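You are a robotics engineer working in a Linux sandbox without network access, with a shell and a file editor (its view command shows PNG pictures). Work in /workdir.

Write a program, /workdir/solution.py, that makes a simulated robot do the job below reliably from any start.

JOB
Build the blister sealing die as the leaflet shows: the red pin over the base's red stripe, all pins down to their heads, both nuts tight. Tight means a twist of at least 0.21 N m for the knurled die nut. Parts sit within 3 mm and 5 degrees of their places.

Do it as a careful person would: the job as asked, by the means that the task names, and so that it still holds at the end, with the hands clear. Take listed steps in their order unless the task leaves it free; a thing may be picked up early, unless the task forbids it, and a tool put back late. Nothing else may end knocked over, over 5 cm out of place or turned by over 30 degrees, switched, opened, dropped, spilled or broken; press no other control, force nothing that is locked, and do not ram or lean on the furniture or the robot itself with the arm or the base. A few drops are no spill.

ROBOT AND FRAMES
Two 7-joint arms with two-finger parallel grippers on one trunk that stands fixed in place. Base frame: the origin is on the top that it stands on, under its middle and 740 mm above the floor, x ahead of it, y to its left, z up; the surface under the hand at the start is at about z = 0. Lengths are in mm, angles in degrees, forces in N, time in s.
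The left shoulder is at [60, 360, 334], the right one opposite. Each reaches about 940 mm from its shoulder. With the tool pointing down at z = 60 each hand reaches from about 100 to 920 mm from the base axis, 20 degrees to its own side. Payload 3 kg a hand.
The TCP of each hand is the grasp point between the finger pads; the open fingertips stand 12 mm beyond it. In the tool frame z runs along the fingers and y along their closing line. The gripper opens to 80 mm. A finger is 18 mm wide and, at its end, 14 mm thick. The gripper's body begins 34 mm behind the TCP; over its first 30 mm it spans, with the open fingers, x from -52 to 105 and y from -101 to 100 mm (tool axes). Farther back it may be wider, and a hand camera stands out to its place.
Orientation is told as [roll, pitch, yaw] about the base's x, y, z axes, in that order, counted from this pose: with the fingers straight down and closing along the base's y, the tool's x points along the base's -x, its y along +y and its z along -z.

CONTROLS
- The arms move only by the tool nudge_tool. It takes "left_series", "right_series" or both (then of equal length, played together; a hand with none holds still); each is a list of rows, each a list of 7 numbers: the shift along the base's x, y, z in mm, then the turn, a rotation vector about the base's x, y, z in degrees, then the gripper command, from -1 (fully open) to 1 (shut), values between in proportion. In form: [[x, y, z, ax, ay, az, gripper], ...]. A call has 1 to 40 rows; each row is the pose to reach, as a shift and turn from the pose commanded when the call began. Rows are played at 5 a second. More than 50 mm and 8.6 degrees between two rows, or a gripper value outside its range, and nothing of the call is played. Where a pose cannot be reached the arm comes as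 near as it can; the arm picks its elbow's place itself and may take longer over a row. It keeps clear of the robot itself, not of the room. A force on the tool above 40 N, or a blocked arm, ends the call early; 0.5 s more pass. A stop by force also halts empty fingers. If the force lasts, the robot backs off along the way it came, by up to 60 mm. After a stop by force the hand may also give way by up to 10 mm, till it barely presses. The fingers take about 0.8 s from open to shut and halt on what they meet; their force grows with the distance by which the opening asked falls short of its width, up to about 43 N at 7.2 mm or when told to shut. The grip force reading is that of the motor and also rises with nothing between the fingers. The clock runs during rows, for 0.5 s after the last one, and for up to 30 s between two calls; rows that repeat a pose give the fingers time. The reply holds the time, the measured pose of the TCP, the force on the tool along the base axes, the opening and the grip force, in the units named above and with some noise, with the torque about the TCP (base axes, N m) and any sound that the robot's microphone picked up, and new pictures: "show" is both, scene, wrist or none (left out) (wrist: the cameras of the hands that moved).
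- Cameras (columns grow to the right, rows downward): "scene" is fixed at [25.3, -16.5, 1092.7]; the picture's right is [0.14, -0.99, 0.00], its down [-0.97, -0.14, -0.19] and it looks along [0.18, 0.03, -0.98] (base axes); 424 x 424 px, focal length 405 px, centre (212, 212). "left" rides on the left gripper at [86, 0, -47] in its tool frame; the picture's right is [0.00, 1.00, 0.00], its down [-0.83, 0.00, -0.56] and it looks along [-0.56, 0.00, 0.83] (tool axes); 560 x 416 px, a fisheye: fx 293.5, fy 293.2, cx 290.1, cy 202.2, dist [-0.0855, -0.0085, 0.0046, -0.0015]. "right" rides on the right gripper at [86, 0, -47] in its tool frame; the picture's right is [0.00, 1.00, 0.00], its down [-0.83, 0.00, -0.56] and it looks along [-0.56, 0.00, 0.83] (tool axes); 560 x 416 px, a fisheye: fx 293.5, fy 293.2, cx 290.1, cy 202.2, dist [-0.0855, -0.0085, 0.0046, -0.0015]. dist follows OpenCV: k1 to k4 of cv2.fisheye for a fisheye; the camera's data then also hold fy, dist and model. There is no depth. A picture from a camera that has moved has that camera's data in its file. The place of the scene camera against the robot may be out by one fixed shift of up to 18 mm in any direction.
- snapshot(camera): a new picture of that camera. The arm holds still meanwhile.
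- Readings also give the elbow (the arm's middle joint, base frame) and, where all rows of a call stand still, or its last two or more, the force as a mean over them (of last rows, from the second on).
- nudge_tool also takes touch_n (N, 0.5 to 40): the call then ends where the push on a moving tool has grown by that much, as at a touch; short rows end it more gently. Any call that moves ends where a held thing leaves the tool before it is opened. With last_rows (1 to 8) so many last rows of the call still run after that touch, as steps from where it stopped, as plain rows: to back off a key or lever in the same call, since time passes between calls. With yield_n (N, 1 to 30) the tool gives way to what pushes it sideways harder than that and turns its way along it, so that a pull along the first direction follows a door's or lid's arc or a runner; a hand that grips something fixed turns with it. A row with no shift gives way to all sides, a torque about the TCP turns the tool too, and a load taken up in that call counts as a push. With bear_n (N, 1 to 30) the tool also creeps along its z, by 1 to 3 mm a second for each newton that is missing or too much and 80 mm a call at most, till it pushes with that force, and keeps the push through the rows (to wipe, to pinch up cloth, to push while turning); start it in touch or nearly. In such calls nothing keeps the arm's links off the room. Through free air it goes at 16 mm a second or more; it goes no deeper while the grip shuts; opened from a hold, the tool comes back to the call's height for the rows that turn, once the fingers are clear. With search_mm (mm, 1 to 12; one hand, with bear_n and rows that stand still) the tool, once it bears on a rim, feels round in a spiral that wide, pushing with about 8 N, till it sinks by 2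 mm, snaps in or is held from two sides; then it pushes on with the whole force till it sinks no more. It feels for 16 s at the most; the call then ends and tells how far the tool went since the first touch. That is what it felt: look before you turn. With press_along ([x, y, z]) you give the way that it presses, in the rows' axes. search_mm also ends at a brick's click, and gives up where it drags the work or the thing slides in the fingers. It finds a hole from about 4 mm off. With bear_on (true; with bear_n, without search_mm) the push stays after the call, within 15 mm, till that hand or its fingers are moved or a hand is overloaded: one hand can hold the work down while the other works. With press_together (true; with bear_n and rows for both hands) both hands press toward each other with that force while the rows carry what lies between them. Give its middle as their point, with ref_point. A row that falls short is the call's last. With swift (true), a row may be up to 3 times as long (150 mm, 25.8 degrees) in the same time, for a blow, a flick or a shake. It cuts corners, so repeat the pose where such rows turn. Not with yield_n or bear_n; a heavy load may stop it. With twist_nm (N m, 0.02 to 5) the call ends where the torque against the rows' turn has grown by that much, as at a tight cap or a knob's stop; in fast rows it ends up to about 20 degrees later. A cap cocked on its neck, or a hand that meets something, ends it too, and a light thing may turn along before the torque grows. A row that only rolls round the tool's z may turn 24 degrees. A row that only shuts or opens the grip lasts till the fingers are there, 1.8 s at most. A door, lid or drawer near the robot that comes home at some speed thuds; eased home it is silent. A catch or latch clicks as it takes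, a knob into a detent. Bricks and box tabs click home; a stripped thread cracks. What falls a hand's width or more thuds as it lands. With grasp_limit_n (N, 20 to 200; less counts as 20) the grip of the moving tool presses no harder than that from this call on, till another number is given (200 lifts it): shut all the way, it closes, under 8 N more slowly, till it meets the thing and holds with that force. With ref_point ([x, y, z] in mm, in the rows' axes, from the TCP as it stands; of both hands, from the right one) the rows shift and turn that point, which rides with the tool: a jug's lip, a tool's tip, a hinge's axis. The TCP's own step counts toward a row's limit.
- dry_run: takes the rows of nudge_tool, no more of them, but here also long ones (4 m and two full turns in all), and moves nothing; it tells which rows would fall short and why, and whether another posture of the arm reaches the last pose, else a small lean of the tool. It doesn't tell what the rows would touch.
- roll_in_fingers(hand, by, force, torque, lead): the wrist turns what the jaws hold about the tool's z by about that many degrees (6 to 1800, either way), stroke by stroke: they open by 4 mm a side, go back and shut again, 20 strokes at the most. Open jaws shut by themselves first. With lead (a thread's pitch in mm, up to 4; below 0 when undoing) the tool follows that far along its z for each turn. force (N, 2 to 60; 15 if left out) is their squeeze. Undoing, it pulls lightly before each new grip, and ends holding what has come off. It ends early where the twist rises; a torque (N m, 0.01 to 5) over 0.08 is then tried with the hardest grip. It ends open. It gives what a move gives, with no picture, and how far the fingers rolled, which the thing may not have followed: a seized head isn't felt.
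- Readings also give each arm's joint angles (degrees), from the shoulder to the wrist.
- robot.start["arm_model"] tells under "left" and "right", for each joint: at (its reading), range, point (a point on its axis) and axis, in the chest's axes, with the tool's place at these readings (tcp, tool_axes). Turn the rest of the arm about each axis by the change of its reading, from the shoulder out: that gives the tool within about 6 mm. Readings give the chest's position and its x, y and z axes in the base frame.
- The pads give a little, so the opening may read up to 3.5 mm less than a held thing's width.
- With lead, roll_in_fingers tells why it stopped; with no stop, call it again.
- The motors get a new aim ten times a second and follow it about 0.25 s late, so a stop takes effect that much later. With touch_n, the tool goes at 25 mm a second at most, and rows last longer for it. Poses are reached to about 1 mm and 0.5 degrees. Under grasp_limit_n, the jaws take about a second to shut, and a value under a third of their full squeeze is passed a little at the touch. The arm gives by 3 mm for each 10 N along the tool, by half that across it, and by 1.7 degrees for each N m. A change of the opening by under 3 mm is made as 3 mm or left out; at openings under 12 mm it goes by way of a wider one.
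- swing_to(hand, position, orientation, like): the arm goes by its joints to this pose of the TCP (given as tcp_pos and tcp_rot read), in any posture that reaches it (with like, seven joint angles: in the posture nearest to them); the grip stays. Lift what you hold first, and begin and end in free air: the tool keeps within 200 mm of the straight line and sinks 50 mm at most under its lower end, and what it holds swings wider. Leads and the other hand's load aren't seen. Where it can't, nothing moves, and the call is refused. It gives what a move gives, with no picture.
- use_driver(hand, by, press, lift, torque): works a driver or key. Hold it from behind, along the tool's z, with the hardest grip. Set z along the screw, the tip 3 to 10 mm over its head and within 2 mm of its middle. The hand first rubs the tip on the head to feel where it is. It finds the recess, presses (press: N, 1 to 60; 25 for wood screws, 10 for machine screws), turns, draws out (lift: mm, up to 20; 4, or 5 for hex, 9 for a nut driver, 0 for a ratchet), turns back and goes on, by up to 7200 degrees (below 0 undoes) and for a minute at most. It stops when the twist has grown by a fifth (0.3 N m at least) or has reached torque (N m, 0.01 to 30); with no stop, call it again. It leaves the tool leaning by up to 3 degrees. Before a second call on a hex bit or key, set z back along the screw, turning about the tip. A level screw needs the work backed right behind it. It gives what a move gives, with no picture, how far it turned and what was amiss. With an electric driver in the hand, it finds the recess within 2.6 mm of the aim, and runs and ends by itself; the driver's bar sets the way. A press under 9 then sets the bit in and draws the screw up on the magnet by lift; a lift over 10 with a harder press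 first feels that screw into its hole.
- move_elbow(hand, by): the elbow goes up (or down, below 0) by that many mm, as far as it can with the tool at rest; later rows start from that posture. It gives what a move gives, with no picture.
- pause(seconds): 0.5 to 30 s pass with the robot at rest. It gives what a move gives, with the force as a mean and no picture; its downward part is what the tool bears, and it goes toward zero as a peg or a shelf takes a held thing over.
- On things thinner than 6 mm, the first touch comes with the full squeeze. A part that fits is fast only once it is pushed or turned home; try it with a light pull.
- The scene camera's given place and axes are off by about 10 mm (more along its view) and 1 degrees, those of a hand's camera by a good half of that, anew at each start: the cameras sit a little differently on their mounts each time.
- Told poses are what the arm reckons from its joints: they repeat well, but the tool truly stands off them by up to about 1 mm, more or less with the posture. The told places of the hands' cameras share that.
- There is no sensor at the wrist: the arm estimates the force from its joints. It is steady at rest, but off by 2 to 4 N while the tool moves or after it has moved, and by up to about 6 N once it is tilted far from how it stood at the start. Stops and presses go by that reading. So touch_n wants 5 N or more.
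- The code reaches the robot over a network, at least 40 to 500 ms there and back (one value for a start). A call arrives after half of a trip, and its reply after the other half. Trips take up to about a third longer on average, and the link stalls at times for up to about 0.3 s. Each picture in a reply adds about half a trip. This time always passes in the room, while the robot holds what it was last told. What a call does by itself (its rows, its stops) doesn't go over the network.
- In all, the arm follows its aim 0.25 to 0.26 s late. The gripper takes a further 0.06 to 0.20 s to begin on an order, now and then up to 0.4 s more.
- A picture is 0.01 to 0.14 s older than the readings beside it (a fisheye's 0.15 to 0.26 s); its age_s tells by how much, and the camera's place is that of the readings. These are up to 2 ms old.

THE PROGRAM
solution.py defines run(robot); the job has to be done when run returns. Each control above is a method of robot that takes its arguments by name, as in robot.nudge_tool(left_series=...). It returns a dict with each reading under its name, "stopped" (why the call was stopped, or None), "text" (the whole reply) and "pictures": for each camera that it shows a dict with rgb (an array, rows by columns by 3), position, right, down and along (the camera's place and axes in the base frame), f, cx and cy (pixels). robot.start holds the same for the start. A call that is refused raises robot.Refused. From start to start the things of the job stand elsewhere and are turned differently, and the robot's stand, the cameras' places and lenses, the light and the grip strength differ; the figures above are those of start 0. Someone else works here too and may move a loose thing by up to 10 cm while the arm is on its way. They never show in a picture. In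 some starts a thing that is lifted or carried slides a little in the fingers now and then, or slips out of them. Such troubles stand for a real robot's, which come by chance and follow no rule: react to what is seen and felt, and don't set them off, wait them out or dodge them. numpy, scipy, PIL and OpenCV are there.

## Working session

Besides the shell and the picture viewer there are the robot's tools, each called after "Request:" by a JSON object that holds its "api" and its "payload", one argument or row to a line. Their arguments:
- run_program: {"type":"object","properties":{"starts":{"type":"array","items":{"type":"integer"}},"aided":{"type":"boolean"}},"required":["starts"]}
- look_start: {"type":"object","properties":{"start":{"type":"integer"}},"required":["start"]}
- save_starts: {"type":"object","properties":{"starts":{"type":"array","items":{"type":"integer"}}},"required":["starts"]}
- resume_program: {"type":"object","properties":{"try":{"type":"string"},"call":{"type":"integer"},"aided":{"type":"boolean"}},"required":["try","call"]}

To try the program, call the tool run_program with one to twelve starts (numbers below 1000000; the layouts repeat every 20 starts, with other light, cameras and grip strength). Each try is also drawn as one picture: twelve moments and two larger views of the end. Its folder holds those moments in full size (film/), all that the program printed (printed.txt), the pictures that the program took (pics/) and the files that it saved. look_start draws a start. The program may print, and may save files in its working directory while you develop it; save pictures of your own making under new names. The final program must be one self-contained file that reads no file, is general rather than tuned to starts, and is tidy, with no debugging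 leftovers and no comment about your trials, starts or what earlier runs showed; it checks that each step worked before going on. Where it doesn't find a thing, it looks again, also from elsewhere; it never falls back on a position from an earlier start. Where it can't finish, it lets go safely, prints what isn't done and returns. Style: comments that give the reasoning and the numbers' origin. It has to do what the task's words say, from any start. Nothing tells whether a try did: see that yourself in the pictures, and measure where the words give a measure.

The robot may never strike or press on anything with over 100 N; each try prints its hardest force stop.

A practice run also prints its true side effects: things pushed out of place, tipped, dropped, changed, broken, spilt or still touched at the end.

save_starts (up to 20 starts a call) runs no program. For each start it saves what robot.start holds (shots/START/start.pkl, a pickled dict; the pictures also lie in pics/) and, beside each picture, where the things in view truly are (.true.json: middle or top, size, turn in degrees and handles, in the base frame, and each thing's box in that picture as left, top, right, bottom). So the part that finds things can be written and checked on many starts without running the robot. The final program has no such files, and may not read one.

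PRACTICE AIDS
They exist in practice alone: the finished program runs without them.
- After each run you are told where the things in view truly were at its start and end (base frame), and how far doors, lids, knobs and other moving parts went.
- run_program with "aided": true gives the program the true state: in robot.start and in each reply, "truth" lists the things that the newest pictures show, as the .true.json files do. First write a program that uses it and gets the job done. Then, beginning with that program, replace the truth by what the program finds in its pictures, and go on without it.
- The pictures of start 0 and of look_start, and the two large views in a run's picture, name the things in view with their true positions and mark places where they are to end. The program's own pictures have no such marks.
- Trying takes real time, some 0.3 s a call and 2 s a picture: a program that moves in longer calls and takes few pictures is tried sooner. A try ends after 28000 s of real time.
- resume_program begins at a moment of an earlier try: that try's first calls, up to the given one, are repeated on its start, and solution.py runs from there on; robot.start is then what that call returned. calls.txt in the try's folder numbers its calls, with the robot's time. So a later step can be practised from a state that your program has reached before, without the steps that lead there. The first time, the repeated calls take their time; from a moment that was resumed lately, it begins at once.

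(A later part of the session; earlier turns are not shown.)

```bash
cd /workdir && (python tplan.py q 1 2 3 4 5 6 7 9 10 > v/p1.txt & python tplan.py q 11 12 13 14 15 16 17 18 19 > v/p2.txt; wait; cat v/p1.txt v/p2.txt)
```

```text
1
2
   brass  l 0.1+0.1 [413. 256.  14.] [  0. -90.] -> [363. 124.  13.] [   0. -152.] short 0 REST 0.6s
   brass  r 0.4+0.1 [363. 124.  13.] [ 0. 28.] -> [363. 124.  13.] [ 0. 28.] short 0 REST 0.7s
   brass  r 0.1+0.1 [363. 124.  13.] [ 0. 28.] -> [363. 124.  13.] [ 0. 28.] short 0 REST 0.6s
   brass  r 0.1+0.1 [363. 124.  13.] [ 0. 28.] -> [363. 124.  13.] [ 0. 28.] short 0 REST 0.6s
   brass  r 0.1+0.1 [363. 124.  13.] [ 0. 28.] -> [363. 124.  13.] [ 0. 28.] short 0 REST 0.6s
   brass  r 0.1+0.1 [363. 124.  13.] [ 0. 28.] -> [363. 124.  13.] [ 0. 28.] short 0 REST 0.6s
   brass  r 0.1+0.1 [363. 124.  13.] [ 0. 28.] -> [363. 124.  13.] [ 0. 28.] short 0 REST 0.6s
   brass  r 0.1+0.1 [363. 124.  13.] [ 0. 28.] -> [363. 124.  13.] [ 0. 28.] short 0 REST 0.6s
   brass  r 0.1+0.1 [363. 124.  13.] [ 0. 28.] -> [363. 124.  13.] [ 0. 28.] short 0 REST 0.6s
   brass  r 0.1+0.1 [363. 124.  13.] [ 0. 28.] -> [363. 124.  13.] [ 0. 28.] short 0 REST 0.6s
   brass  r 0.1+0.1 [363. 124.  13.] [ 0. 28.] -> [363. 124.  13.] [ 0. 28.] short 0 REST 0.6s
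   brass  r 0.1+0.1 [363. 124.  13.] [ 0. 28.] -> [363. 124.  13.] [ 0. 28.] short 0 REST 0.6s
   brass  r 0.1+0.1 [363. 124.  13.] [ 0. 28.] -> [363. 124.  13.] [ 0. 28.] short 0 REST 0.6s
   brass  r 0.1+0.1 [363. 124.  13.] [ 0. 28.] -> [363. 124.  13.] [ 0. 28.] short 0 REST 0.6s
   brass  r 0.1+0.1 [363. 124.  13.] [ 0. 28.] -> [363. 124.  13.] [ 0. 28.] short 0 REST 0.6s
   brass  r 0.1+0.1 [363. 124.  13.] [ 0. 28.] -> [363. 124.  13.] [ 0. 28.] short 0 REST 0.6s
3
4
5
6
   brass  l 1.5+0.8 [560. 143.  32.] [-30. -75.] -> [344. -40.  69.] [ -30. -105.] short 1  1.0s
7
9
10
   gasket l 1.3+0.3 [ 192. -465.   27.] [-20. -90.] -> [ 212. -130.   61.] [-20. -90.] short 0  0.3s
   nut    r 0.6+0.1 [ 352. -468.   20.] [ 10. -45.] -> [380. 158.  16.] [ 10. 150.] short 0 REST 3.1s
11
   gasket r 1.2+0.4 [ 318. -465.   27.] [-15.  90.] -> [ 338. -130.   61.] [-15.  90.] short 0  0.3s
   brass  l 1.4+0.8 [582. 127.  32.] [-30. -75.] -> [ 344. -170.   69.] [ -30. -105.] short 1  0.9s
   nut    r 0.8+0.0 [ 401. -473.   20.] [  0. -30.] -> [419. 124.  16.] [  0. 105.] short 0 REST 3.6s
12
   gasket l 1.3+0.3 [ 192. -465.   27.] [-20. -90.] -> [ 212. -130.   61.] [-20. -90.] short 0  0.4s
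   FAIL no way was found to take the brass pin [313.   -47.17   1.2 ]
13
   gasket l 1.3+0.3 [ 192. -465.   27.] [-20. -90.] -> [ 212. -130.   61.] [-20. -90.] short 0  0.3s
   nut    r 0.4+0.0 [ 351. -490.   20.] [ 0. 30.] -> [386. 156.  16.] [  0. 105.] short 0 REST 3.5s
14
   gasket r 1.2+0.4 [ 318. -465.   27.] [-15.  90.] -> [ 338. -130.   61.] [-15.  90.] short 0  0.3s
   nut    r 0.7+0.0 [ 434. -487.   20.] [ 0. 30.] -> [433. 122.  16.] [  0. 105.] short 0 REST 3.2s
15
   gasket l 1.3+0.3 [ 192. -465.   27.] [-20. -90.] -> [ 212. -130.   61.] [-20. -90.] short 0  0.3s
   nut    r 0.7+0.0 [ 389. -499.   20.] [ 0. 30.] -> [375. 162.  16.] [  0. 105.] short 0 REST 3.6s
16
17
   brass  l 2.3+0.0 [231.  94.  32.] [0. 0.] -> [345. -16.  69.] [   0. -105.] short 0  0.9s
18
   gasket r 1.2+0.4 [ 318. -465.   27.] [-15.  90.] -> [ 338. -130.   61.] [-15.  90.] short 0  0.4s
   nut    r 0.1+0.0 [ 420. -474.   20.] [  0. -30.] -> [418.  80.  16.] [ 0. 90.] short 0 REST 3.5s
19
   brass  l 2.1+0.0 [ 231. -196.   32.] [0. 0.] -> [ 345. -116.   69.] [   0. -105.] short 0  0.8s
   nut    r 0.3+1.6 [ 406. -417.   20.] [10. 45.] -> [ 300. -198.   79.] [ 10. 105.] short 0  1.7s
```

Request:
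{"api": "run_program", "payload": {
  "starts": [0],
  "aided": true
}}

```text
start 0: the program ran to its end; ended at 1008 s after 405 calls; force stops 1, the hardest at 40 N; side effects: none; picture: runs/014_start0/film.png
truly, at the start (base frame, mm): brown cavity plate middle [280.0, 355.0, 21.0], turned -90.0 degrees; orange sealing gasket middle [280.0, -315.0, 19.0], turned -90.0 degrees; brass guide pin middle [426.0, 49.0, 18.0], turned -117.0 degrees; brass guide pin middle [394.0, -66.0, 18.0], turned -75.0 degrees; red stop pin middle [373.0, 69.0, 18.0], turned 126.0 degrees; die spacer middle [434.0, -210.0, 18.0], turned -101.0 degrees; die spacer middle [424.0, -259.0, 18.0], turned -101.0 degrees; knurled die nut middle [415.0, -308.0, 12.0], turned -101.0 degrees; knurled die nut middle [405.0, -362.0, 12.0], turned -101.0 degrees; leaflet middle [609.0, 20.0, 133.0], turned -91.0 degrees; die parts tray middle [419.0, -289.0, 6.0], turned -101.0 degrees
truly, at the end (base frame, mm): brown cavity plate middle [300.0, 20.0, 45.0], turned -90.0 degrees; orange sealing gasket middle [300.0, 20.0, 53.0], turned -90.0 degrees; brass guide pin middle [344.0, 61.0, 55.0], turned -125.0 degrees; brass guide pin middle [344.0, -20.0, 55.0], turned -45.0 degrees; brass guide pin middle [256.0, 20.0, 55.0], turned 67.0 degrees; red stop pin middle [300.0, -51.0, 55.0], turned 51.0 degrees; die spacer middle [300.0, -98.0, 26.0], turned -101.0 degrees; knurled die nut middle [300.0, 138.0, 63.0], turned 48.0 degrees; knurled die nut middle [300.0, -98.0, 63.0], turned 43.0 degrees
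[405] The die is built and both nuts are tight.
```

```bash
cd /workdir && ls && wc -l src/*.py devtools.py && ls runs | tail -5 && ls runs/014_start0
```

```text
camlib.py
dev.py
devtools.py
exp.py
kin0.py
lib0.py
mech.py
mk.sh
mont.py
pics
runs
shots
solution.py
src
start0
t1.py
t2.py
t3.py
t4.py
t5.py
t6.py
t7.py
t8.py
t9.py
tplan.py
v
    9 src/00_head.py
   90 src/10_geom.py
  172 src/20_view.py
  199 src/30_shapes.py
   18 src/40_calib.py
   60 src/42_room.py
  234 src/44_find.py
  187 src/50_hand.py
  173 src/60_plan.py
  439 src/70_job.py
   67 devtools.py
 1648 total
010_start0
011_start0
012_start0
013_start8
014_start0
calls.txt
film
film.png
log.txt
pics
printed.txt
solution.py
views.pkl
```

```bash
cd /workdir && cat src/00_head.py src/10_geom.py src/20_view.py src/30_shapes.py
```

```text
import itertools
from collections import namedtuple
from functools import cached_property

import cv2
import numpy as np
from scipy import ndimage
from scipy.spatial.transform import Rotation

# ------------------------------------------------------------------ geometry

UP = np.array([0.0, 0.0, 1.0])
TOOL_DOWN = np.diag([-1.0, 1.0, -1.0])     # the tool's axes at roll = pitch = yaw = 0


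def vec(*parts):
    return np.hstack(parts).astype(float)


def unit(v):
    v = np.asarray(v, float)
    return v / np.maximum(np.linalg.norm(v, axis=-1, keepdims=True), 1e-9)


def length(v):
    return float(np.linalg.norm(v))


def turn(axis, degrees):
    return Rotation.from_rotvec(unit(axis) * np.radians(degrees)).as_matrix()


def turn_between(a, b):
    """Rotation vector (degrees, base axes) that takes orientation a to orientation b."""
    return Rotation.from_matrix(b @ a.T).as_rotvec(degrees=True)


def angle(a, b):
    return float(np.degrees(np.arccos(np.clip(unit(a) @ unit(b), -1, 1))))


def shortest_turn(a, b):
    """The smallest rotation that takes direction a to direction b."""
    axis = np.cross(a, b)
    if length(axis) < 1e-6:
        axis = np.cross(a, [0.3, 0.9, 0.1])
    return turn(axis, angle(a, b))


def tool(yaw=0.0, pitch=0.0, roll=0.0):
    return Rotation.from_euler("xyz", [roll, pitch, yaw], degrees=True).as_matrix() @ TOOL_DOWN


def bearing(v):
    return float(np.degrees(np.arctan2(v[1], v[0])))


class Pose:
    """A rigid placement: position p and axes R."""

    def __init__(self, p, R=None):
        self.p = np.array(p, float)
        self.R = np.eye(3) if R is None else np.array(R, float)

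    def __matmul__(self, other):
        return Pose(self.R @ other.p + self.p, self.R @ other.R)

    def inverse(self):
        return Pose(-self.R.T @ self.p, self.R.T)

    def apply(self, points):
        return np.asarray(points, float) @ self.R.T + self.p

    def local(self, points):
        return (np.asarray(points, float) - self.p) @ self.R

    def shifted(self, shift):
        return Pose(self.p + shift, self.R)

    def raised(self, dz):
        return self.shifted(dz * UP)

    def nudged(self, six):
        """Shifted by six[:3] and turned about its own origin by six[3:] (degrees, base axes)."""
        return Pose(self.p + six[:3], Rotation.from_rotvec(six[3:], degrees=True).as_matrix() @ self.R)

    @property
    def axis(self):
        return self.R[:, 2]

    @property
    def tilt(self):
        return angle(self.axis, UP)


def box_corners(low, high):
    return np.array(list(itertools.product(*zip(low, high))), float)


# ------------------------------------------------------------------ pictures

TIP = 12.5          # the fingertips beyond the TCP (12 by the data sheet, plus the pads' rim)
TABLE_TINT = np.array([-0.27, -0.19, 4.8])      # the green top, before a camera's cast of up to 0.07


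class View:
    """A hand camera's picture, with the camera's place corrected by its hand's calibration."""

    def __init__(self, picture, tool_pose, opening, mount_error):
        self.rgb = np.asarray(picture["rgb"])
        self.image = cv2.GaussianBlur(self.rgb.astype(np.float32), (0, 0), 0.6)
        axes = np.column_stack([picture["right"], picture["down"], picture["along"]])
        self.told = Pose(picture["position"], Rotation.from_matrix(axes).as_matrix())
        self.focal = vec(picture["f"], picture.get("fy", picture["f"]))
        self.centre = vec(picture["cx"], picture["cy"])
        self.dist = np.asarray(picture["dist"], float)
        self.tool, self.opening = tool_pose, opening
        self._likeness = None, None
        self.correct(mount_error)

    def correct(self, mount_error):
        self.camera = self.told @ Pose(np.zeros(3)).nudged(mount_error)
        for stale in ("free", "edges", "roundness"):
            self.__dict__.pop(stale, None)

    def _bend(self, theta):
        k, t2 = self.dist, theta * theta
        return 1 + t2 * (k[0] + t2 * (k[1] + t2 * (k[2] + t2 * k[3])))

    def project(self, points, camera=None):
        d = (camera or self.camera).local(points)
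        r = np.hypot(d[..., 0], d[..., 1]) + 1e-9
        theta = np.minimum(np.arctan2(r, d[..., 2]), 1.45)     # past the lens's rim in any case
        return d[..., :2] * (theta * self._bend(theta) / r)[..., None] * self.focal + self.centre

    @cached_property
    def free(self):
        """Mask of the pixels that show the room: not the lens's dark rim, the palm or the fingers."""
        mask = np.zeros(self.rgb.shape[:2], np.uint8)
        cv2.circle(mask, tuple(int(c) for c in self.centre), int(0.94 * self.focal[0]), 1, -1)
        palm = np.array([[24, y, -33] for y in range(-110, 111, 10)], float)
        edge = self.project(self.tool.apply(palm))
        cv2.fillPoly(mask, [np.int32(np.vstack([edge, [[900, 900], [-300, 900]]]))], 0)
        for side in (-1, 1):
            y = self.opening / 2
            for low, high in (((-10, y - 0.5, -9), (10, y + 15.5, TIP + 1)),
                              ((-12, y + 5, -36), (12, y + 29, -7))):
                corners = self.project(self.tool.apply(box_corners(low, high) * [1, side, 1]))
                cv2.fillConvexPoly(mask, cv2.convexHull(np.int32(corners)), 0)
        return cv2.erode(mask, np.ones((5, 5), np.uint8), borderValue=0)

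    def sees(self, pixels):
        return sample(self.free, pixels, cv2.INTER_NEAREST) > 0

    @cached_property
    def tints(self):
        """log R/G, log B/G and log brightness, less the table's: free of colour cast and exposure."""
        logs = np.log(self.image + 6)       # the offset keeps the grain of black things from counting as colour
        tints = np.dstack([logs[..., 0] - logs[..., 1], logs[..., 2] - logs[..., 1], logs.mean(2)])
        some, table = tints[::4, ::4][self.free[::4, ::4] > 0], TABLE_TINT
        for _ in range(3):
            alike = some[np.linalg.norm(some[:, :2] - table[:2], axis=1) < 0.12]
            if len(alike) > 200:
                table = np.median(alike, 0)
        return tints - np.float32(table)

    def likeness(self, kind):
        """How like the kind's colour each pixel is, from 0 to 1."""
        if self._likeness[0] is not kind:
            off = np.square(np.square((self.tints - np.float32(kind.tint)) / np.float32(kind.spread)))
            self._likeness = kind, np.exp(-0.5 * (off @ np.ones(3, np.float32)))
        return self._likeness[1]

    @cached_property
    def edges(self):
        """Each pixel's edge direction as a doubled-angle vector, of length near 1 on a clear edge."""
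        image = 16 * np.sqrt(self.image)       # the root lifts the edges of dark things
        dx, dy = (cv2.Sobel(image, -1, *order) / 8 for order in ((1, 0), (0, 1)))
        xx, yy, xy = ((a * b).sum(2) for a, b in ((dx, dx), (dy, dy), (dx, dy)))
        return np.float32(np.dstack([xx - yy, 2 * xy]) * (self.free / (xx + yy + 36))[..., None])

    @cached_property
    def roundness(self):
        """High where edges of all directions lie close together, as round a small part."""
        amount, net = (cv2.GaussianBlur(np.float32(e), (0, 0), 7) for e in (np.linalg.norm(self.edges, axis=2), self.edges))
        return amount - np.linalg.norm(net, axis=2)


def sample(image, pixels, mode=cv2.INTER_LINEAR):
    """The image's values at an array of (column, row) places; zero outside."""
    pixels = np.asarray(pixels, np.float32)
    flat = pixels.reshape(-1, 2)
    padded = np.vstack([flat, np.zeros((1000 - len(flat) % 1000, 2), np.float32)])    # remap limits the sides
    values = cv2.remap(image, padded.reshape(-1, 1000, 2), None, mode)
    return values.reshape(len(padded), -1)[:len(flat)].reshape(pixels.shape[:-1] + image.shape[2:])


def edge_strength(view, pixels, normals, offsets):
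    """Colour change per pixel across each outline point, at even offsets along its normal."""
    step = offsets[1] - offsets[0]
    span = np.r_[offsets[0] - step, offsets, offsets[-1] + step]
    along = normals[:, ::-1] * [1, -1]
    line = pixels[:, None] + normals[:, None] * span[None, :, None]
    colour = sum(sample(view.image, line + s * along[:, None]) for s in (-0.8, 0, 0.8)) / 3
    return np.linalg.norm(colour[:, 2:] - colour[:, :-2], axis=2) / (2 * step)


def outline_in(view, shape, pose):
    """The shape's outline points that are in view: points (shape's frame), pixels, normals."""
    points, tangents = shape.outline(pose.local(view.camera.p))
    pixels = view.project(pose.apply(points))
    along = unit(view.project(pose.apply(points + 0.2 * tangents)) - pixels)
    seen = view.sees(pixels)
    return points[seen], pixels[seen], (along[:, ::-1] * [1, -1])[seen]


def match_edges(view, shape, pose, reach):
    """For each outline point, the best colour edge within reach pixels across it."""
    points, pixels, normals = outline_in(view, shape, pose)
    offsets = np.arange(-reach - 0.5, reach + 0.6, 0.5)
    strength = edge_strength(view, pixels, normals, offsets)
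    inner = strength[:, 1:-1]
    peak = (inner >= strength[:, :-2]) & (inner > strength[:, 2:])
    # The root keeps a glint nearby from outbidding a fainter edge at the expected place.
    merit = peak * np.sqrt(inner) * np.exp(-0.5 * (offsets[1:-1] / (0.8 * reach)) ** 2)
    best = merit.argmax(1) + 1
    rows = np.arange(len(points))
    before, top, after = (strength[rows, best + k] for k in (-1, 0, 1))
    shift = offsets[best] + 0.25 * (before - after) / np.minimum(before - 2 * top + after, -1e-6)
    weight = (merit.max(1, initial=0) > 0) * np.clip((top - 2.0) / 8.0, 0, 1)     # grain gives about 2
    return points, pixels + normals * np.clip(shift, -reach, reach)[:, None], normals, weight


def robust_solve(residuals, start, spread, weight, scale):
    """Gauss-Newton with Cauchy weights; spread is each unknown's prior about zero (0 holds it)."""
    x, free = np.array(start, float), np.flatnonzero(spread)
    for _ in range(3):
        r = residuals(x)
        J = np.column_stack([(residuals(x + 0.01 * np.eye(len(x))[i]) - r) / 0.01 for i in free])
        # Neighbouring outline points err together, so each counts as good to a whole pixel.
        w = weight / (1 + (r / scale) ** 2)
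        prior = 1 / spread[free] ** 2
        x[free] -= np.linalg.solve(J.T @ (J * w[:, None]) + np.diag(prior), J.T @ (w * r) + prior * x[free])
    return x


def refine(views, shape, pose, spread, reaches=(4, 2.5, 1.5, 1.5), axes=np.eye(3)):
    """Fit the shape's outline to the views; gives the pose and the share of it that lies on edges.

    spread tells how far it may shift along, and turn about, these axes through its middle."""
    spread, x = np.array(spread, float), np.zeros(6)
    centred, back = pose @ Pose(shape.middle), Pose(-shape.middle)

    def moved(six):
        return centred.nudged(vec(axes @ six[:3], axes @ six[3:])) @ back

    for reach in reaches:
        matches = [match_edges(v, shape, moved(x), reach) for v in views]
        weight = np.concatenate([m[3] for m in matches])
        if len(weight) < 12:
            return pose, 0.0

        def residuals(six):
            trial = moved(six)
            return np.concatenate([((v.project(trial.apply(points)) - target) * normals).sum(1)
                                   for v, (points, target, normals, _) in zip(views, matches)])

        x = robust_solve(residuals, x, spread, weight, 0.3 * reach)
    return moved(x), float(np.mean(np.sqrt(weight) * (np.abs(residuals(x)) < 0.8)))


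# ------------------------------------------------------------------ the parts' shapes
# Plates and base: x runs along the part toward the red pin's end, y across, z = 0 on the top face.

def rectangle(half_x, half_y, centre=(0, 0), step=4.0):
    """Points round a rectangle, clear of its corners, and their outward normals."""
    points, normals = [], []
    for n in ((1, 0), (-1, 0), (0, 1), (0, -1)):
        out, run = (half_x, half_y) if n[0] else (half_y, half_x)
        for s in np.linspace(2 - run, run - 2, max(2, int(2 * run / step))):
            points.append(vec(centre, 0) + out * vec(n, 0) + s * vec(-n[1], n[0], 0))
            normals.append(vec(n, 0))
    return np.array(points), np.array(normals)


def circle(count):
    a = np.arange(count) * 2 * np.pi / count
    return np.column_stack([np.cos(a), np.sin(a), np.zeros(count)])


def shell(low, high, step):
    """Points on the faces of a box."""
    sides = [np.linspace(a, b, int(np.ceil((b - a) / step)) + 1) for a, b in zip(low, high)]
    points = np.array(list(itertools.product(*sides)))
    return points[((points == low) | (points == high)).any(1)]


class Slab:
    """A flat thing: the edges of its top face, and its bulk as (half length, half width, top) blocks."""

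    middle = np.zeros(3)

    def __init__(self, rims, blocks, prints=()):
        edges = rims + list(prints)
        self.points, self.normals = (np.vstack([edge[k] for edge in edges]) for k in (0, 1))
        self.printed = np.arange(len(self.points)) >= sum(len(p) for p, _ in rims)
        self.blocks, self.half = blocks, np.array(blocks[0][:2])
        self.skin = rectangle(*(self.half - 8), step=20)[0]       # where its colour shows
        self.bulk = shell(vec(-self.half, -10), vec(self.half, 0), 15)

    def outline(self, eye):
        # Where the wall below a rim shows, rim and wall are alike in colour; those rims are left out.
        keep = self.printed | ((unit(eye - self.points) * self.normals).sum(1) < 0.03)
        return self.points[keep], np.cross(UP, self.normals[keep])

    def tops(self, pose, x, y):
        """The height of the thing over these places; later blocks replace earlier ones."""
        plane = pose.p[2] - ((x - pose.p[0]) * pose.axis[0] + (y - pose.p[1]) * pose.axis[1]) / pose.axis[2]
        local = np.abs(pose.local(np.dstack([x, y, plane])))
        tops = np.full(x.shape, -np.inf)
        for half_x, half_y, top in self.blocks:
            tops[(local[..., 0] <= half_x) & (local[..., 1] <= half_y)] = top
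        return plane + tops


class Tent(Slab):
    """The leaflet, from the middle of its foot: x along the foot, y away from the reader."""

    HALF, LEAN, HEIGHT, DEPTH = 210.0, 141.0, 265.0, 200.0

    def __init__(self):
        run, rise = np.arange(-206, 207, 6.0)[:, None], np.arange(0.02, 0.9, 0.02)[:, None]
        slope = vec(0, self.LEAN, self.HEIGHT)
        lines = [(run * [1, 0, 0], vec(1, 0, 0))] + [(rise * slope + [s * self.HALF, 0, 0], unit(slope)) for s in (-1, 1)]
        self.points = np.vstack([p for p, _ in lines])
        self.tangents = np.vstack([np.tile(t, (len(p), 1)) for p, t in lines])
        self.half = vec(self.HALF, self.DEPTH)

    def outline(self, eye):
        return self.points, self.tangents

    def tops(self, pose, x, y):
        along, back, _ = pose.local(np.dstack([x, y, 0 * x])).transpose(2, 0, 1)
        margin = 5      # paper may bow
        inside = (np.abs(along) < self.HALF + margin) & (back > -margin) & (back < self.DEPTH + margin)
        return np.where(inside, np.minimum((back + margin) / self.LEAN, 1) * (self.HEIGHT + margin), -np.inf)


# All sizes were measured in rectified hand-camera pictures and checked by touch.
BASE_TOP, STAND_TOP, TRAY_TOP, RACK_TOP = 12.0, 16.0, 12.0, 30.0
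STUD_X, STRIPE_X = 118.0, 70.8
BRASS_HOLES = [(-40.0, 44.0), (40.0, 44.0), (0.0, -44.0)]
RED_HOLE = (STRIPE_X, 0.0)
STUD_HOLES = [(-STUD_X, 0.0), (STUD_X, 0.0)]
HOLE_R = 4.5
PLATE_HALF, WINDOW_HALF = (135.0, 56.0), (60.0, 19.0)
WEB_Y = (PLATE_HALF[1] + WINDOW_HALF[1]) / 2


def plate_shape():
    window, inward = rectangle(*WINDOW_HALF, step=3.0)
    ring = circle(24)
    holes = [(vec(c, 0) + HOLE_R * ring, -ring) for c in BRASS_HOLES + STUD_HOLES + [RED_HOLE]]
    return Slab([rectangle(*PLATE_HALF), (window, -inward)] + holes, [(*PLATE_HALF, 0), (*WINDOW_HALF, -np.inf)])


PLATE = plate_shape()
BASE = Slab([rectangle(139.3, 59.3)], [(140, 60, 0), (165, 13, 0)], [rectangle(8, 50, (STRIPE_X, 0))])
STAND = Slab([rectangle(99, 51)], [(99, 51, 0), (86, 52, -13)])
TRAY = Slab([rectangle(120, 40)], [(120, 40, 0), (115, 36, -8)])
RACK = Slab([rectangle(88, 16)], [(89, 17, 0)])
LEAFLET = Tent()


class Turned:
    """A part of round section: its profile as (height, radius) from foot to top, and its bore."""

    def __init__(self, profile, bore=0.0):
        self.z, self.r = np.array(profile, float).T
        self.bore = bore
        self.height, self.radius = self.z[-1], self.r.max()
        self.half, self.middle = vec(self.height, self.radius), self.height / 2 * UP
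        self.skin = np.vstack([circle(6) * 0.65 * self.radius + share * self.height * UP for share in (0.65, 0.9)])
        self.bulk = np.vstack([circle(8) * r + z * UP for z, r in profile])
        slope = unit(np.column_stack([np.diff(self.z), -np.diff(self.r)]))
        self.faces = np.vstack([[0, -1], slope, [0, 1]])      # outward (radial, axial) normals

    def outline(self, eye):
        ring = circle(int(16 + 3 * self.radius))
        around = np.cross(UP, ring)
        points, tangents = [], []
        for k, (z, r) in enumerate(zip(self.z, self.r)):
            rim = ring * r + z * UP
            facing = [((ring * nr + nz * UP) * (eye - rim)).sum(1) > 0 for nr, nz in self.faces[k:k + 2]]
            keep = facing[0] != facing[1]
            if k in (0, len(self.z) - 1) and facing[k > 0][0] and self.bore:      # an end face shows
                keep[:] = True
                points.append(ring[::2] * self.bore + z * UP)
                tangents.append(around[::2])
            points.append(rim[keep])
            tangents.append(around[keep])
        for k, (nr, nz) in enumerate(self.faces[1:-1]):
            cosine = (self.r[k] * nr - nz * (eye[2] - self.z[k])) / max(nr * np.hypot(*eye[:2]), 1e-6)
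            if abs(cosine) < 1:
                share = np.arange(0.5, self.z[k + 1] - self.z[k], 1.0)[:, None] / (self.z[k + 1] - self.z[k])
                for side in (-1, 1):
                    a = np.arctan2(eye[1], eye[0]) + side * np.arccos(cosine)
                    out = np.array([np.cos(a), np.sin(a), 0])
                    low, high = (out * self.r[i] + self.z[i] * UP for i in (k, k + 1))
                    points.append(low + share * (high - low))
                    tangents.append(unit(high - low) + 0 * share)
        points, tangents = np.vstack(points), np.vstack(tangents)
        # Leave out what the part itself hides.
        way = points[:, None] + unit(eye - points)[:, None] * np.arange(1.0, 28, 2.0)[:, None]
        inside = np.hypot(way[..., 0], way[..., 1]) < np.interp(way[..., 2], self.z, self.r, 0, 0) - 0.15
        keep = ~inside.any(1)
        return points[keep], tangents[keep]

    def resting(self, axis):
        """Its pose with the axis so, its middle over the origin and its lowest point at z = 0."""
        axis = unit(axis)
        lowest = (self.z * axis[2] - self.r * np.hypot(*axis[:2])).min()
        return Pose(vec(-axis[:2] * self.height / 2, -lowest), shortest_turn(UP, axis))

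    def tops(self, pose, x, y):
        tops = np.full(x.shape, -np.inf)
        for z in np.linspace(self.z[0], self.height, 9):
            centre, r = pose.apply(z * UP), np.interp(z, self.z, self.r)
            near = np.hypot(x - centre[0], y - centre[1]) <= r + 0.5
            tops[near] = np.maximum(tops[near], centre[2] + r * np.hypot(*pose.axis[:2]))
        return tops


PIN = Turned([(0, 2.0), (4.5, 3.8), (18, 3.8), (18.01, 6.0), (33.5, 6.0), (36, 4.5)])
SPACER = Turned([(0, 11.0), (28, 11.0)], bore=5.3)
NUT = Turned([(0, 9.0), (4.5, 9.0), (4.51, 15.0), (16, 15.0)], bore=4.05)
STUD = Turned([(0, 4.0), (53, 4.0), (54, 3.0)])


class Kind:
    """A sort of thing: its shape, and its tint (see View.tints) with the spread that light gives it."""

    def __init__(self, name, shape, tint=None, spread=(0.1, 0.1, 0.5)):
        self.name, self.shape, self.tint, self.spread = name, shape, tint, np.array(spread)


class Part(Kind):
    """A kind that is handled: the jaws take it across this width, on the band between two heights of its
    axis (of a plate: of the web beside its window), with the TCP at the height hold if there is room."""

    def __init__(self, name, shape, tint, spread, width, band, hold):
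        super().__init__(name, shape, tint, spread)
        self.width, self.band, self.hold = width, band, hold


TABLE = Kind("table", None, (0.0, 0.0, 0.1), (0.12, 0.12, 0.45))
BLUE_BASE = Kind("base", BASE, (0.0, 0.42, 0.1), (0.16, 0.16, 0.9))
GREY_TRAY = Kind("tray", TRAY, (0.26, 0.19, -0.45), (0.1, 0.1, 0.55))
WHITE_RACK = Kind("rack", RACK, (0.28, 0.15, 0.55), (0.1, 0.1, 0.4))
PAPER = Kind("leaflet", LEAFLET, (0.3, 0.12, 0.4), (0.13, 0.13, 0.45))
WOODEN_STAND, STEEL_STUD = Kind("stand", STAND), Kind("stud", STUD)
# The holds leave the fingertips just above what the seated part rests on.
CAVITY_PLATE = Part("cavity plate", PLATE, (0.56, 0.0, -0.15), (0.2, 0.16, 0.8), 37, (-10, 0), 0.5)
GASKET = Part("gasket", PLATE, (0.75, -0.3, 0.1), (0.17, 0.14, 0.8), 37, (-5, 0), 6)
DIE_SPACER = Part("spacer", SPACER, (0.26, 0.17, 0.0), (0.14, 0.13, 1.0), 22, (0, 28), 26)
DIE_NUT = Part("nut", NUT, (0.27, 0.21, -1.4), (0.16, 0.16, 0.8), 30, (4.5, 16), 16)
BRASS_PIN = Part("brass pin", PIN, (0.38, -0.38, -0.25), (0.2, 0.25, 1.1), 12, (18.5, 34), 32)
RED_PIN = Part("red pin", PIN, (1.25, 0.08, -0.35), (0.45, 0.22, 1.1), 12, (18.5, 34), 32)
```

```bash
cd /workdir && cat src/40_calib.py src/42_room.py src/44_find.py
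```

```text
def calibrate(views, base):
    """The camera's error on its mount (shift, turn) and the base's pose, from views all round it."""
    spread = vec([6] * 3, [0.7] * 3, 20, 20, 1.0, 0, 0, 5)     # mount errors as the data sheet tells
    x = np.zeros(12)
    for reach in (18, 12, 8, 5, 3, 2, 1.5):
        for view in views:
            view.correct(x[:6])
        matches = [match_edges(v, BASE, base.nudged(x[6:]), reach) for v in views]

        def residuals(x):
            pose, error = base.nudged(x[6:]), Pose(np.zeros(3)).nudged(x[:6])
            return np.concatenate([((v.project(pose.apply(points), v.told @ error) - target) * normals).sum(1)
                                   for v, (points, target, normals, _) in zip(views, matches)])

        x = robust_solve(residuals, x, spread, np.concatenate([m[3] for m in matches]), 0.3 * reach)
    return x[:6], base.nudged(x[6:]), float(np.mean(np.abs(residuals(x)) < 0.8))


# ------------------------------------------------------------------ the room as a height map

class Thing:
    def __init__(self, kind, pose):
        self.kind, self.pose = kind, pose

    @property
    def middle(self):
        return self.pose.apply(self.kind.shape.middle)


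def grid_over(low, high, step):
    return np.meshgrid(np.arange(low[0], high[0], step), np.arange(low[1], high[1], step), indexing="ij")


def placed(points, poses):
    """The points of a rigid thing at each of these poses."""
    axes, origins = np.float32([pose.R.T for pose in poses]), np.float32([pose.p for pose in poses])
    return np.float32(points) @ axes + origins[:, None]


class Heights:
    """The top of these things over the table, in cells of 2 mm. Whatever is clear of it can rise straight up."""

    LOW, HIGH, STEP = vec(-100, -800), vec(900, 800), 2.0
    X, Y = grid_over(LOW, HIGH, STEP)

    def __init__(self, things, least=0.0):
        self.z = np.full(self.X.shape, least, np.float32)
        self._grown = {0: self.z}
        for thing in things:
            reach = length(thing.kind.shape.half) + 20
            (a, b), (c, d) = (self.cells(thing.pose.p + s * reach) for s in (-1, 1))
            part = np.s_[a:c + 1, b:d + 1]
            self.z[part] = np.maximum(self.z[part], thing.kind.shape.tops(thing.pose, self.X[part], self.Y[part]))

    def cells(self, points):
        cells = np.rint((points[..., :2] - np.float32(self.LOW)) / self.STEP).astype(np.int32)
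        return tuple(np.clip(cells[..., k], 0, self.z.shape[k] - 1) for k in (0, 1))

    def under(self, points, margin=0):
        """The greatest height within the margin round each point."""
        if margin not in self._grown:
            size = 2 * int(margin / self.STEP) + 1
            self._grown[margin] = cv2.dilate(self.z, cv2.getStructuringElement(cv2.MORPH_ELLIPSE, (size, size)))
        return self._grown[margin][self.cells(points)]

    def gaps(self, clouds, margin=0):
        """How far each cloud of points may sink before it touches; below zero, how far it must rise."""
        return (clouds[..., 2] - self.under(clouds, margin)).min(-1)

    def shows(self, eye, points):
        """Which of the points can be seen from the eye."""
        shown = np.ones(points.shape[:-1], bool)
        for share in np.linspace(0.2, 0.9, 14) ** 2:
            way = points + share * (eye - points)
            shown &= way[..., 2] > self.under(way) - 2
        return shown


# ------------------------------------------------------------------ finding things in pictures

TABLE_LOW, TABLE_HIGH = (70, -700), (690, 700)      # where the arms can work


class Plan:
    """The level plane at height z, pieced together from pictures: each place mostly from its steepest view."""

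    STEP = 4.0

    def __init__(self, views, z, heights, draped=False):
        x, y = grid_over(TABLE_LOW, TABLE_HIGH, self.STEP)
        self.views, self.points = views, np.dstack([x, y, z + 0 * x])
        if draped:
            self.points[..., 2] = np.clip(heights.under(self.points) + 8, z, 70)
        self.pixels = [view.project(self.points) for view in views]
        weights = np.array([view.sees(pixels) * heights.shows(view.camera.p, self.points)
                            * unit(view.camera.p - self.points)[..., 2] ** 12
                            for view, pixels in zip(views, self.pixels)])
        self.weights = weights / (weights.sum(0) + 1e-7)

    def of(self, measure):
        return np.float32(sum(weight * sample(measure(view), pixels)
                              for view, pixels, weight in zip(self.views, self.pixels, self.weights)))

    @cached_property
    def table(self):
        """Mask of the table's top, with all that stands on it; the floor round it is green too, but darker."""
        labels, _ = ndimage.label(ndimage.binary_opening(self.of(lambda view: view.likeness(TABLE)) > 0.5, iterations=3))
        sizes = np.bincount(labels.ravel())
        sizes[0] = 0
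        cells = np.argwhere(sizes[labels] > 0.15 * sizes.max())
        return cv2.fillConvexPoly(np.zeros(labels.shape, np.uint8), cv2.convexHull(np.int32(cells[:, ::-1])), 1)


def rough_slab(views, kind, z, heights, half=None):
    """The best place for a rectangle of the kind's colour with another colour round it: pose, score."""
    step, rim = Plan.STEP, 14.0
    half = kind.shape.half if half is None else half
    plan = Plan(views, z, heights)
    like, points = plan.of(lambda view: view.likeness(kind)), plan.points
    reach = step * np.ceil(length(half + rim) / step)
    x, y = grid_over((-reach, -reach), (reach + 1, reach + 1), step)
    best = None, -1.0
    for yaw in range(-180, 0, 3):
        local = Pose(np.zeros(3), turn(UP, yaw)).local(np.dstack([x, y, 0 * x]))[..., :2]
        outside = (np.abs(local) - half).max(-1)
        inner, ring = outside < 0, (outside > 0) & (outside < rim)
        if kind is PAPER:       # the strip at its foot goes on toward the back
            ring &= local[..., 1] < 0
        score = cv2.filter2D(like, -1, np.float32(inner / inner.sum() - ring / ring.sum()),
                             borderType=cv2.BORDER_CONSTANT)
        cell = np.unravel_index(score.argmax(), score.shape)
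        if score[cell] > best[1]:
            best = Pose(points[cell], turn(UP, yaw)), float(score[cell])
    return best


def steep_views(views, point, count):
    seeing = [v for v in views if v.sees(v.project(point[None]))[0]] or views
    return sorted(seeing, key=lambda v: angle(v.camera.p - point, UP))[:count]


WIDE_REACHES = (12, 8, 5, 3, 2, 1.5)


def find_leaflet(views):
    half = vec(Tent.HALF, 30)
    pose, score = rough_slab(views, PAPER, 0, Heights([]), half)
    if score < 0.25:
        return None
    foot = pose @ Pose([0, -half[1], 0])
    return refine(steep_views(views, foot.p, 4), LEAFLET, foot, (15, 15, 0, 0, 0, 4), WIDE_REACHES)[0]


def both_ways(pose):
    return [pose, pose @ Pose(np.zeros(3), turn(UP, 180))]


def find_slab(views, kind, z, heights, rise=0.0):
    """A flat thing whose top is at z (give or take rise), the right way round: its pose or None."""
    pose, score = rough_slab(views, kind, z, heights)
    if score < 0.4:
        return None
    near = steep_views(views, pose.p, 3)
    spread = (10, 10, rise, rise / 5, rise / 5, 3)
    fits = [refine(near, kind.shape, way, spread, WIDE_REACHES) for way in both_ways(pose)]
    return max(fits, key=lambda fit: fit[1])[0]


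def find_base(views, heights):
    """The die's base, with its x toward the red stripe: its pose or None."""
    def redness(pose):
        stripe = pose.apply([[STRIPE_X, y, 0] for y in range(-40, 41, 10)])
        return sum(sample(view.likeness(RED_PIN), view.project(stripe)).sum() for view in views)

    pose = find_slab(views, BLUE_BASE, BASE_TOP, heights)
    return pose and max(both_ways(pose), key=redness)


def find_plate(views, kind, z, heights):
    """A plate on its stand, at height z, or wherever else it has come to lie: its pose or None."""
    fits = []
    for top in (z, z - STAND_TOP, z + 18):
        pose = find_slab(views, kind, top, heights, rise=0 if top == z else 10)
        if pose:
            score, _ = scored_fit(steep_views(views, pose.p, 3), kind, pose, (1, 1, 1, 0.2, 0.2, 0.2))
            fits.append((score * (1 if top == z else 0.9), pose))
            if score > 0.6:
                break
    return best_of(fits)[1] if fits else None


def near_any(thing, others):
    reach = thing.kind.shape.radius + 12
    return any(other.kind is thing.kind and length((other.middle - thing.middle)[:2]) < reach for other in others)


def postures(shape):
    """The directions of the axis in which a turned part may rest: upright, lying, leaning, upside down."""
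    axes = [UP] + list(circle(16)) + list(circle(10) + 1.2 * UP) + [-UP]
    return [UP] + list(circle(12)[:6]) if shape is SPACER else axes


def outline_score(view, kind, pose, shifts):
    """For each shift of the pose, how well outline and colour fit the picture (0 to 1)."""
    points, pixels, normals = outline_in(view, kind.shape, pose)
    if len(pixels) < 20:
        return np.zeros(len(shifts))

    def shifted(points):
        places = pose.apply(points)
        start = view.project(places)
        slopes = np.array([view.project(places + step) - start for step in np.eye(3)])
        return np.float32(start) + np.tensordot(np.float32(shifts), np.float32(slopes), 1)

    doubled = np.column_stack([normals[:, 0] ** 2 - normals[:, 1] ** 2, 2 * normals[:, 0] * normals[:, 1]])
    edge = sample(view.edges, shifted(points)).reshape(len(shifts), -1) @ np.float32(doubled).ravel() / len(pixels)
    skin = shifted(kind.shape.skin)
    seen = view.sees(skin)
    colour = (sample(view.likeness(kind), skin) * seen).sum(1) / np.maximum(seen.sum(1), 1)
    return np.maximum(edge, 0) * (0.2 + 0.8 * colour)


def agreed_score(views, kind, pose, shifts=np.zeros((1, 3))):
    """The mean of the two best views' scores: two must agree, while a third may have the part hidden."""
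    return np.sort([outline_score(view, kind, pose, shifts) for view in views], 0)[-2:].mean(0)


def scored_fit(views, kind, pose, spread, **options):
    pose, quality = refine(views, kind.shape, pose, spread, **options)
    return float(np.sqrt(agreed_score(views, kind, pose)[0] * quality)), pose


def best_of(scored):
    return max(scored, key=lambda entry: entry[0])


def fit_turned(views, kind, floor, centre, radius, step, guesses=()):
    """The part of this kind near the centre, in whatever posture it rests: (score, pose)."""
    x, y = grid_over((-radius, -radius), (radius + 0.1, radius + 0.1), step)
    places = np.column_stack([x.ravel() + centre[0], y.ravel() + centre[1], 0 * x.ravel()])
    places[:, 2] = floor.under(places)
    anchor = vec(centre[:2], np.median(places[:, 2]))
    rough = []
    for axis in postures(kind.shape):
        pose = kind.shape.resting(axis).shifted(anchor)
        scores = agreed_score(views, kind, pose, places - anchor)
        rough.append((scores.max(), pose.shifted(places[scores.argmax()] - anchor)))
    upright, others = rough[0][1], [pose for _, pose in sorted(rough[1:], key=lambda entry: -entry[0])[:2]]
    fits = []
    for pose in [upright, *others, *guesses]:
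        lean = 0 if abs(pose.axis[2]) > 0.999 else 12
        score, pose = scored_fit(views, kind, pose, (3, 3, 2, lean, lean, lean))
        fits.append((score * (0.88 if lean else 1), pose))      # a fit that is free to tilt always gains a little
    return best_of(fits)


def fit_plate(views, kind, guess):
    """The plate near this pose, either way round: (score, pose)."""
    return best_of(scored_fit(views, kind, way, (6, 6, 3, 1, 1, 3), reaches=WIDE_REACHES) for way in both_ways(guess))


def fit_held(view, kind, held):
    """The part in the fingers, where it can only have slid along the pads and turned between them."""
    axes = view.tool.R
    x, z = grid_over((-12, -12), (12.1, 12.1), 1.0)
    slides = np.column_stack([x.ravel(), 0 * x.ravel(), z.ravel()]) @ axes.T
    rough = []
    for swing in np.arange(-10, 10.1) * (1.5 if kind.shape is PLATE else 3):
        pose = view.tool @ Pose(np.zeros(3), turn([0, 1, 0], swing)) @ held
        # One view tells depth poorly, so of poses that look alike the least slide is taken.
        scores = outline_score(view, kind, pose, slides) / (1 + (x * x + z * z).ravel() / 300 + (swing / 35) ** 2)
        rough.append((scores.max(), pose.shifted(slides[scores.argmax()])))
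    still = scored_fit([view], kind, view.tool @ held, (1, 0.3, 1, 0.3, 1.5, 0.3), axes=axes)
    slid = scored_fit([view], kind, best_of(rough)[1], (3, 0.3, 3, 0.3, 4, 0.3), axes=axes)
    score, pose = slid if slid[0] > 1.15 * still[0] else still
    return score, view.tool.inverse() @ pose


def fit_seated(views, kind, seat, depth):
    """The part on its stud or in its hole, at the seat or up to depth above it: (score, pose)."""
    lifts = np.arange(0, depth + 0.1, 1.0)[:, None] * UP
    pose = seat.shifted(lifts[agreed_score(views, kind, seat, lifts).argmax()])
    if kind.shape is PLATE:
        return scored_fit(views, kind, pose, (2, 2, 4, 2, 2, 1), reaches=WIDE_REACHES)
    return scored_fit(views, kind, pose, (0.4, 0.4, 3, 0, 0, 0))


def find_turned(plan, kind, floor):
    """Where parts of the kind may be, anywhere on the table: (score, thing), best first."""
    def promise(view):
        like = view.likeness(kind)
        spot, around = (cv2.GaussianBlur(like, (0, 0), s * kind.shape.radius) for s in (0.45, 2.0))
        return view.roundness * (spot - 0.6 * around)

    x, y = plan.points[..., 0], plan.points[..., 1]
    off_limits = (floor.under(plan.points) > 60) | (np.hypot(x - 60, np.abs(y) - 360) < 100) | (np.hypot(x, y) < 55)
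    level = plan.of(promise) * plan.table * ~off_limits     # not on the leaflet, the arms' feet or the pole's
    peaks = np.argwhere((level == ndimage.maximum_filter(level, 7)) & (level > 0.004))
    found = []
    for i, j in sorted(peaks, key=lambda p: -level[tuple(p)])[:10]:
        centre = plan.points[i, j]
        seeing = [v for v in plan.views if floor.shows(v.camera.p, vec(centre[:2], floor.under(centre) + 20))]
        score, pose = fit_turned(steep_views(seeing or plan.views, centre, 3), kind, floor, centre, 18, 2.0)
        # The rack's ends and the stripe's look like parts; a part up there is possible, but less likely.
        found.append((score * (0.7 if pose.p[2] > 9 else 1), Thing(kind, pose)))
    kept = []
    for score, thing in sorted(found, key=lambda f: -f[0]):
        if score > 0.2 and not near_any(thing, [other for _, other in kept]):
            kept.append((score, thing))
    return kept
```

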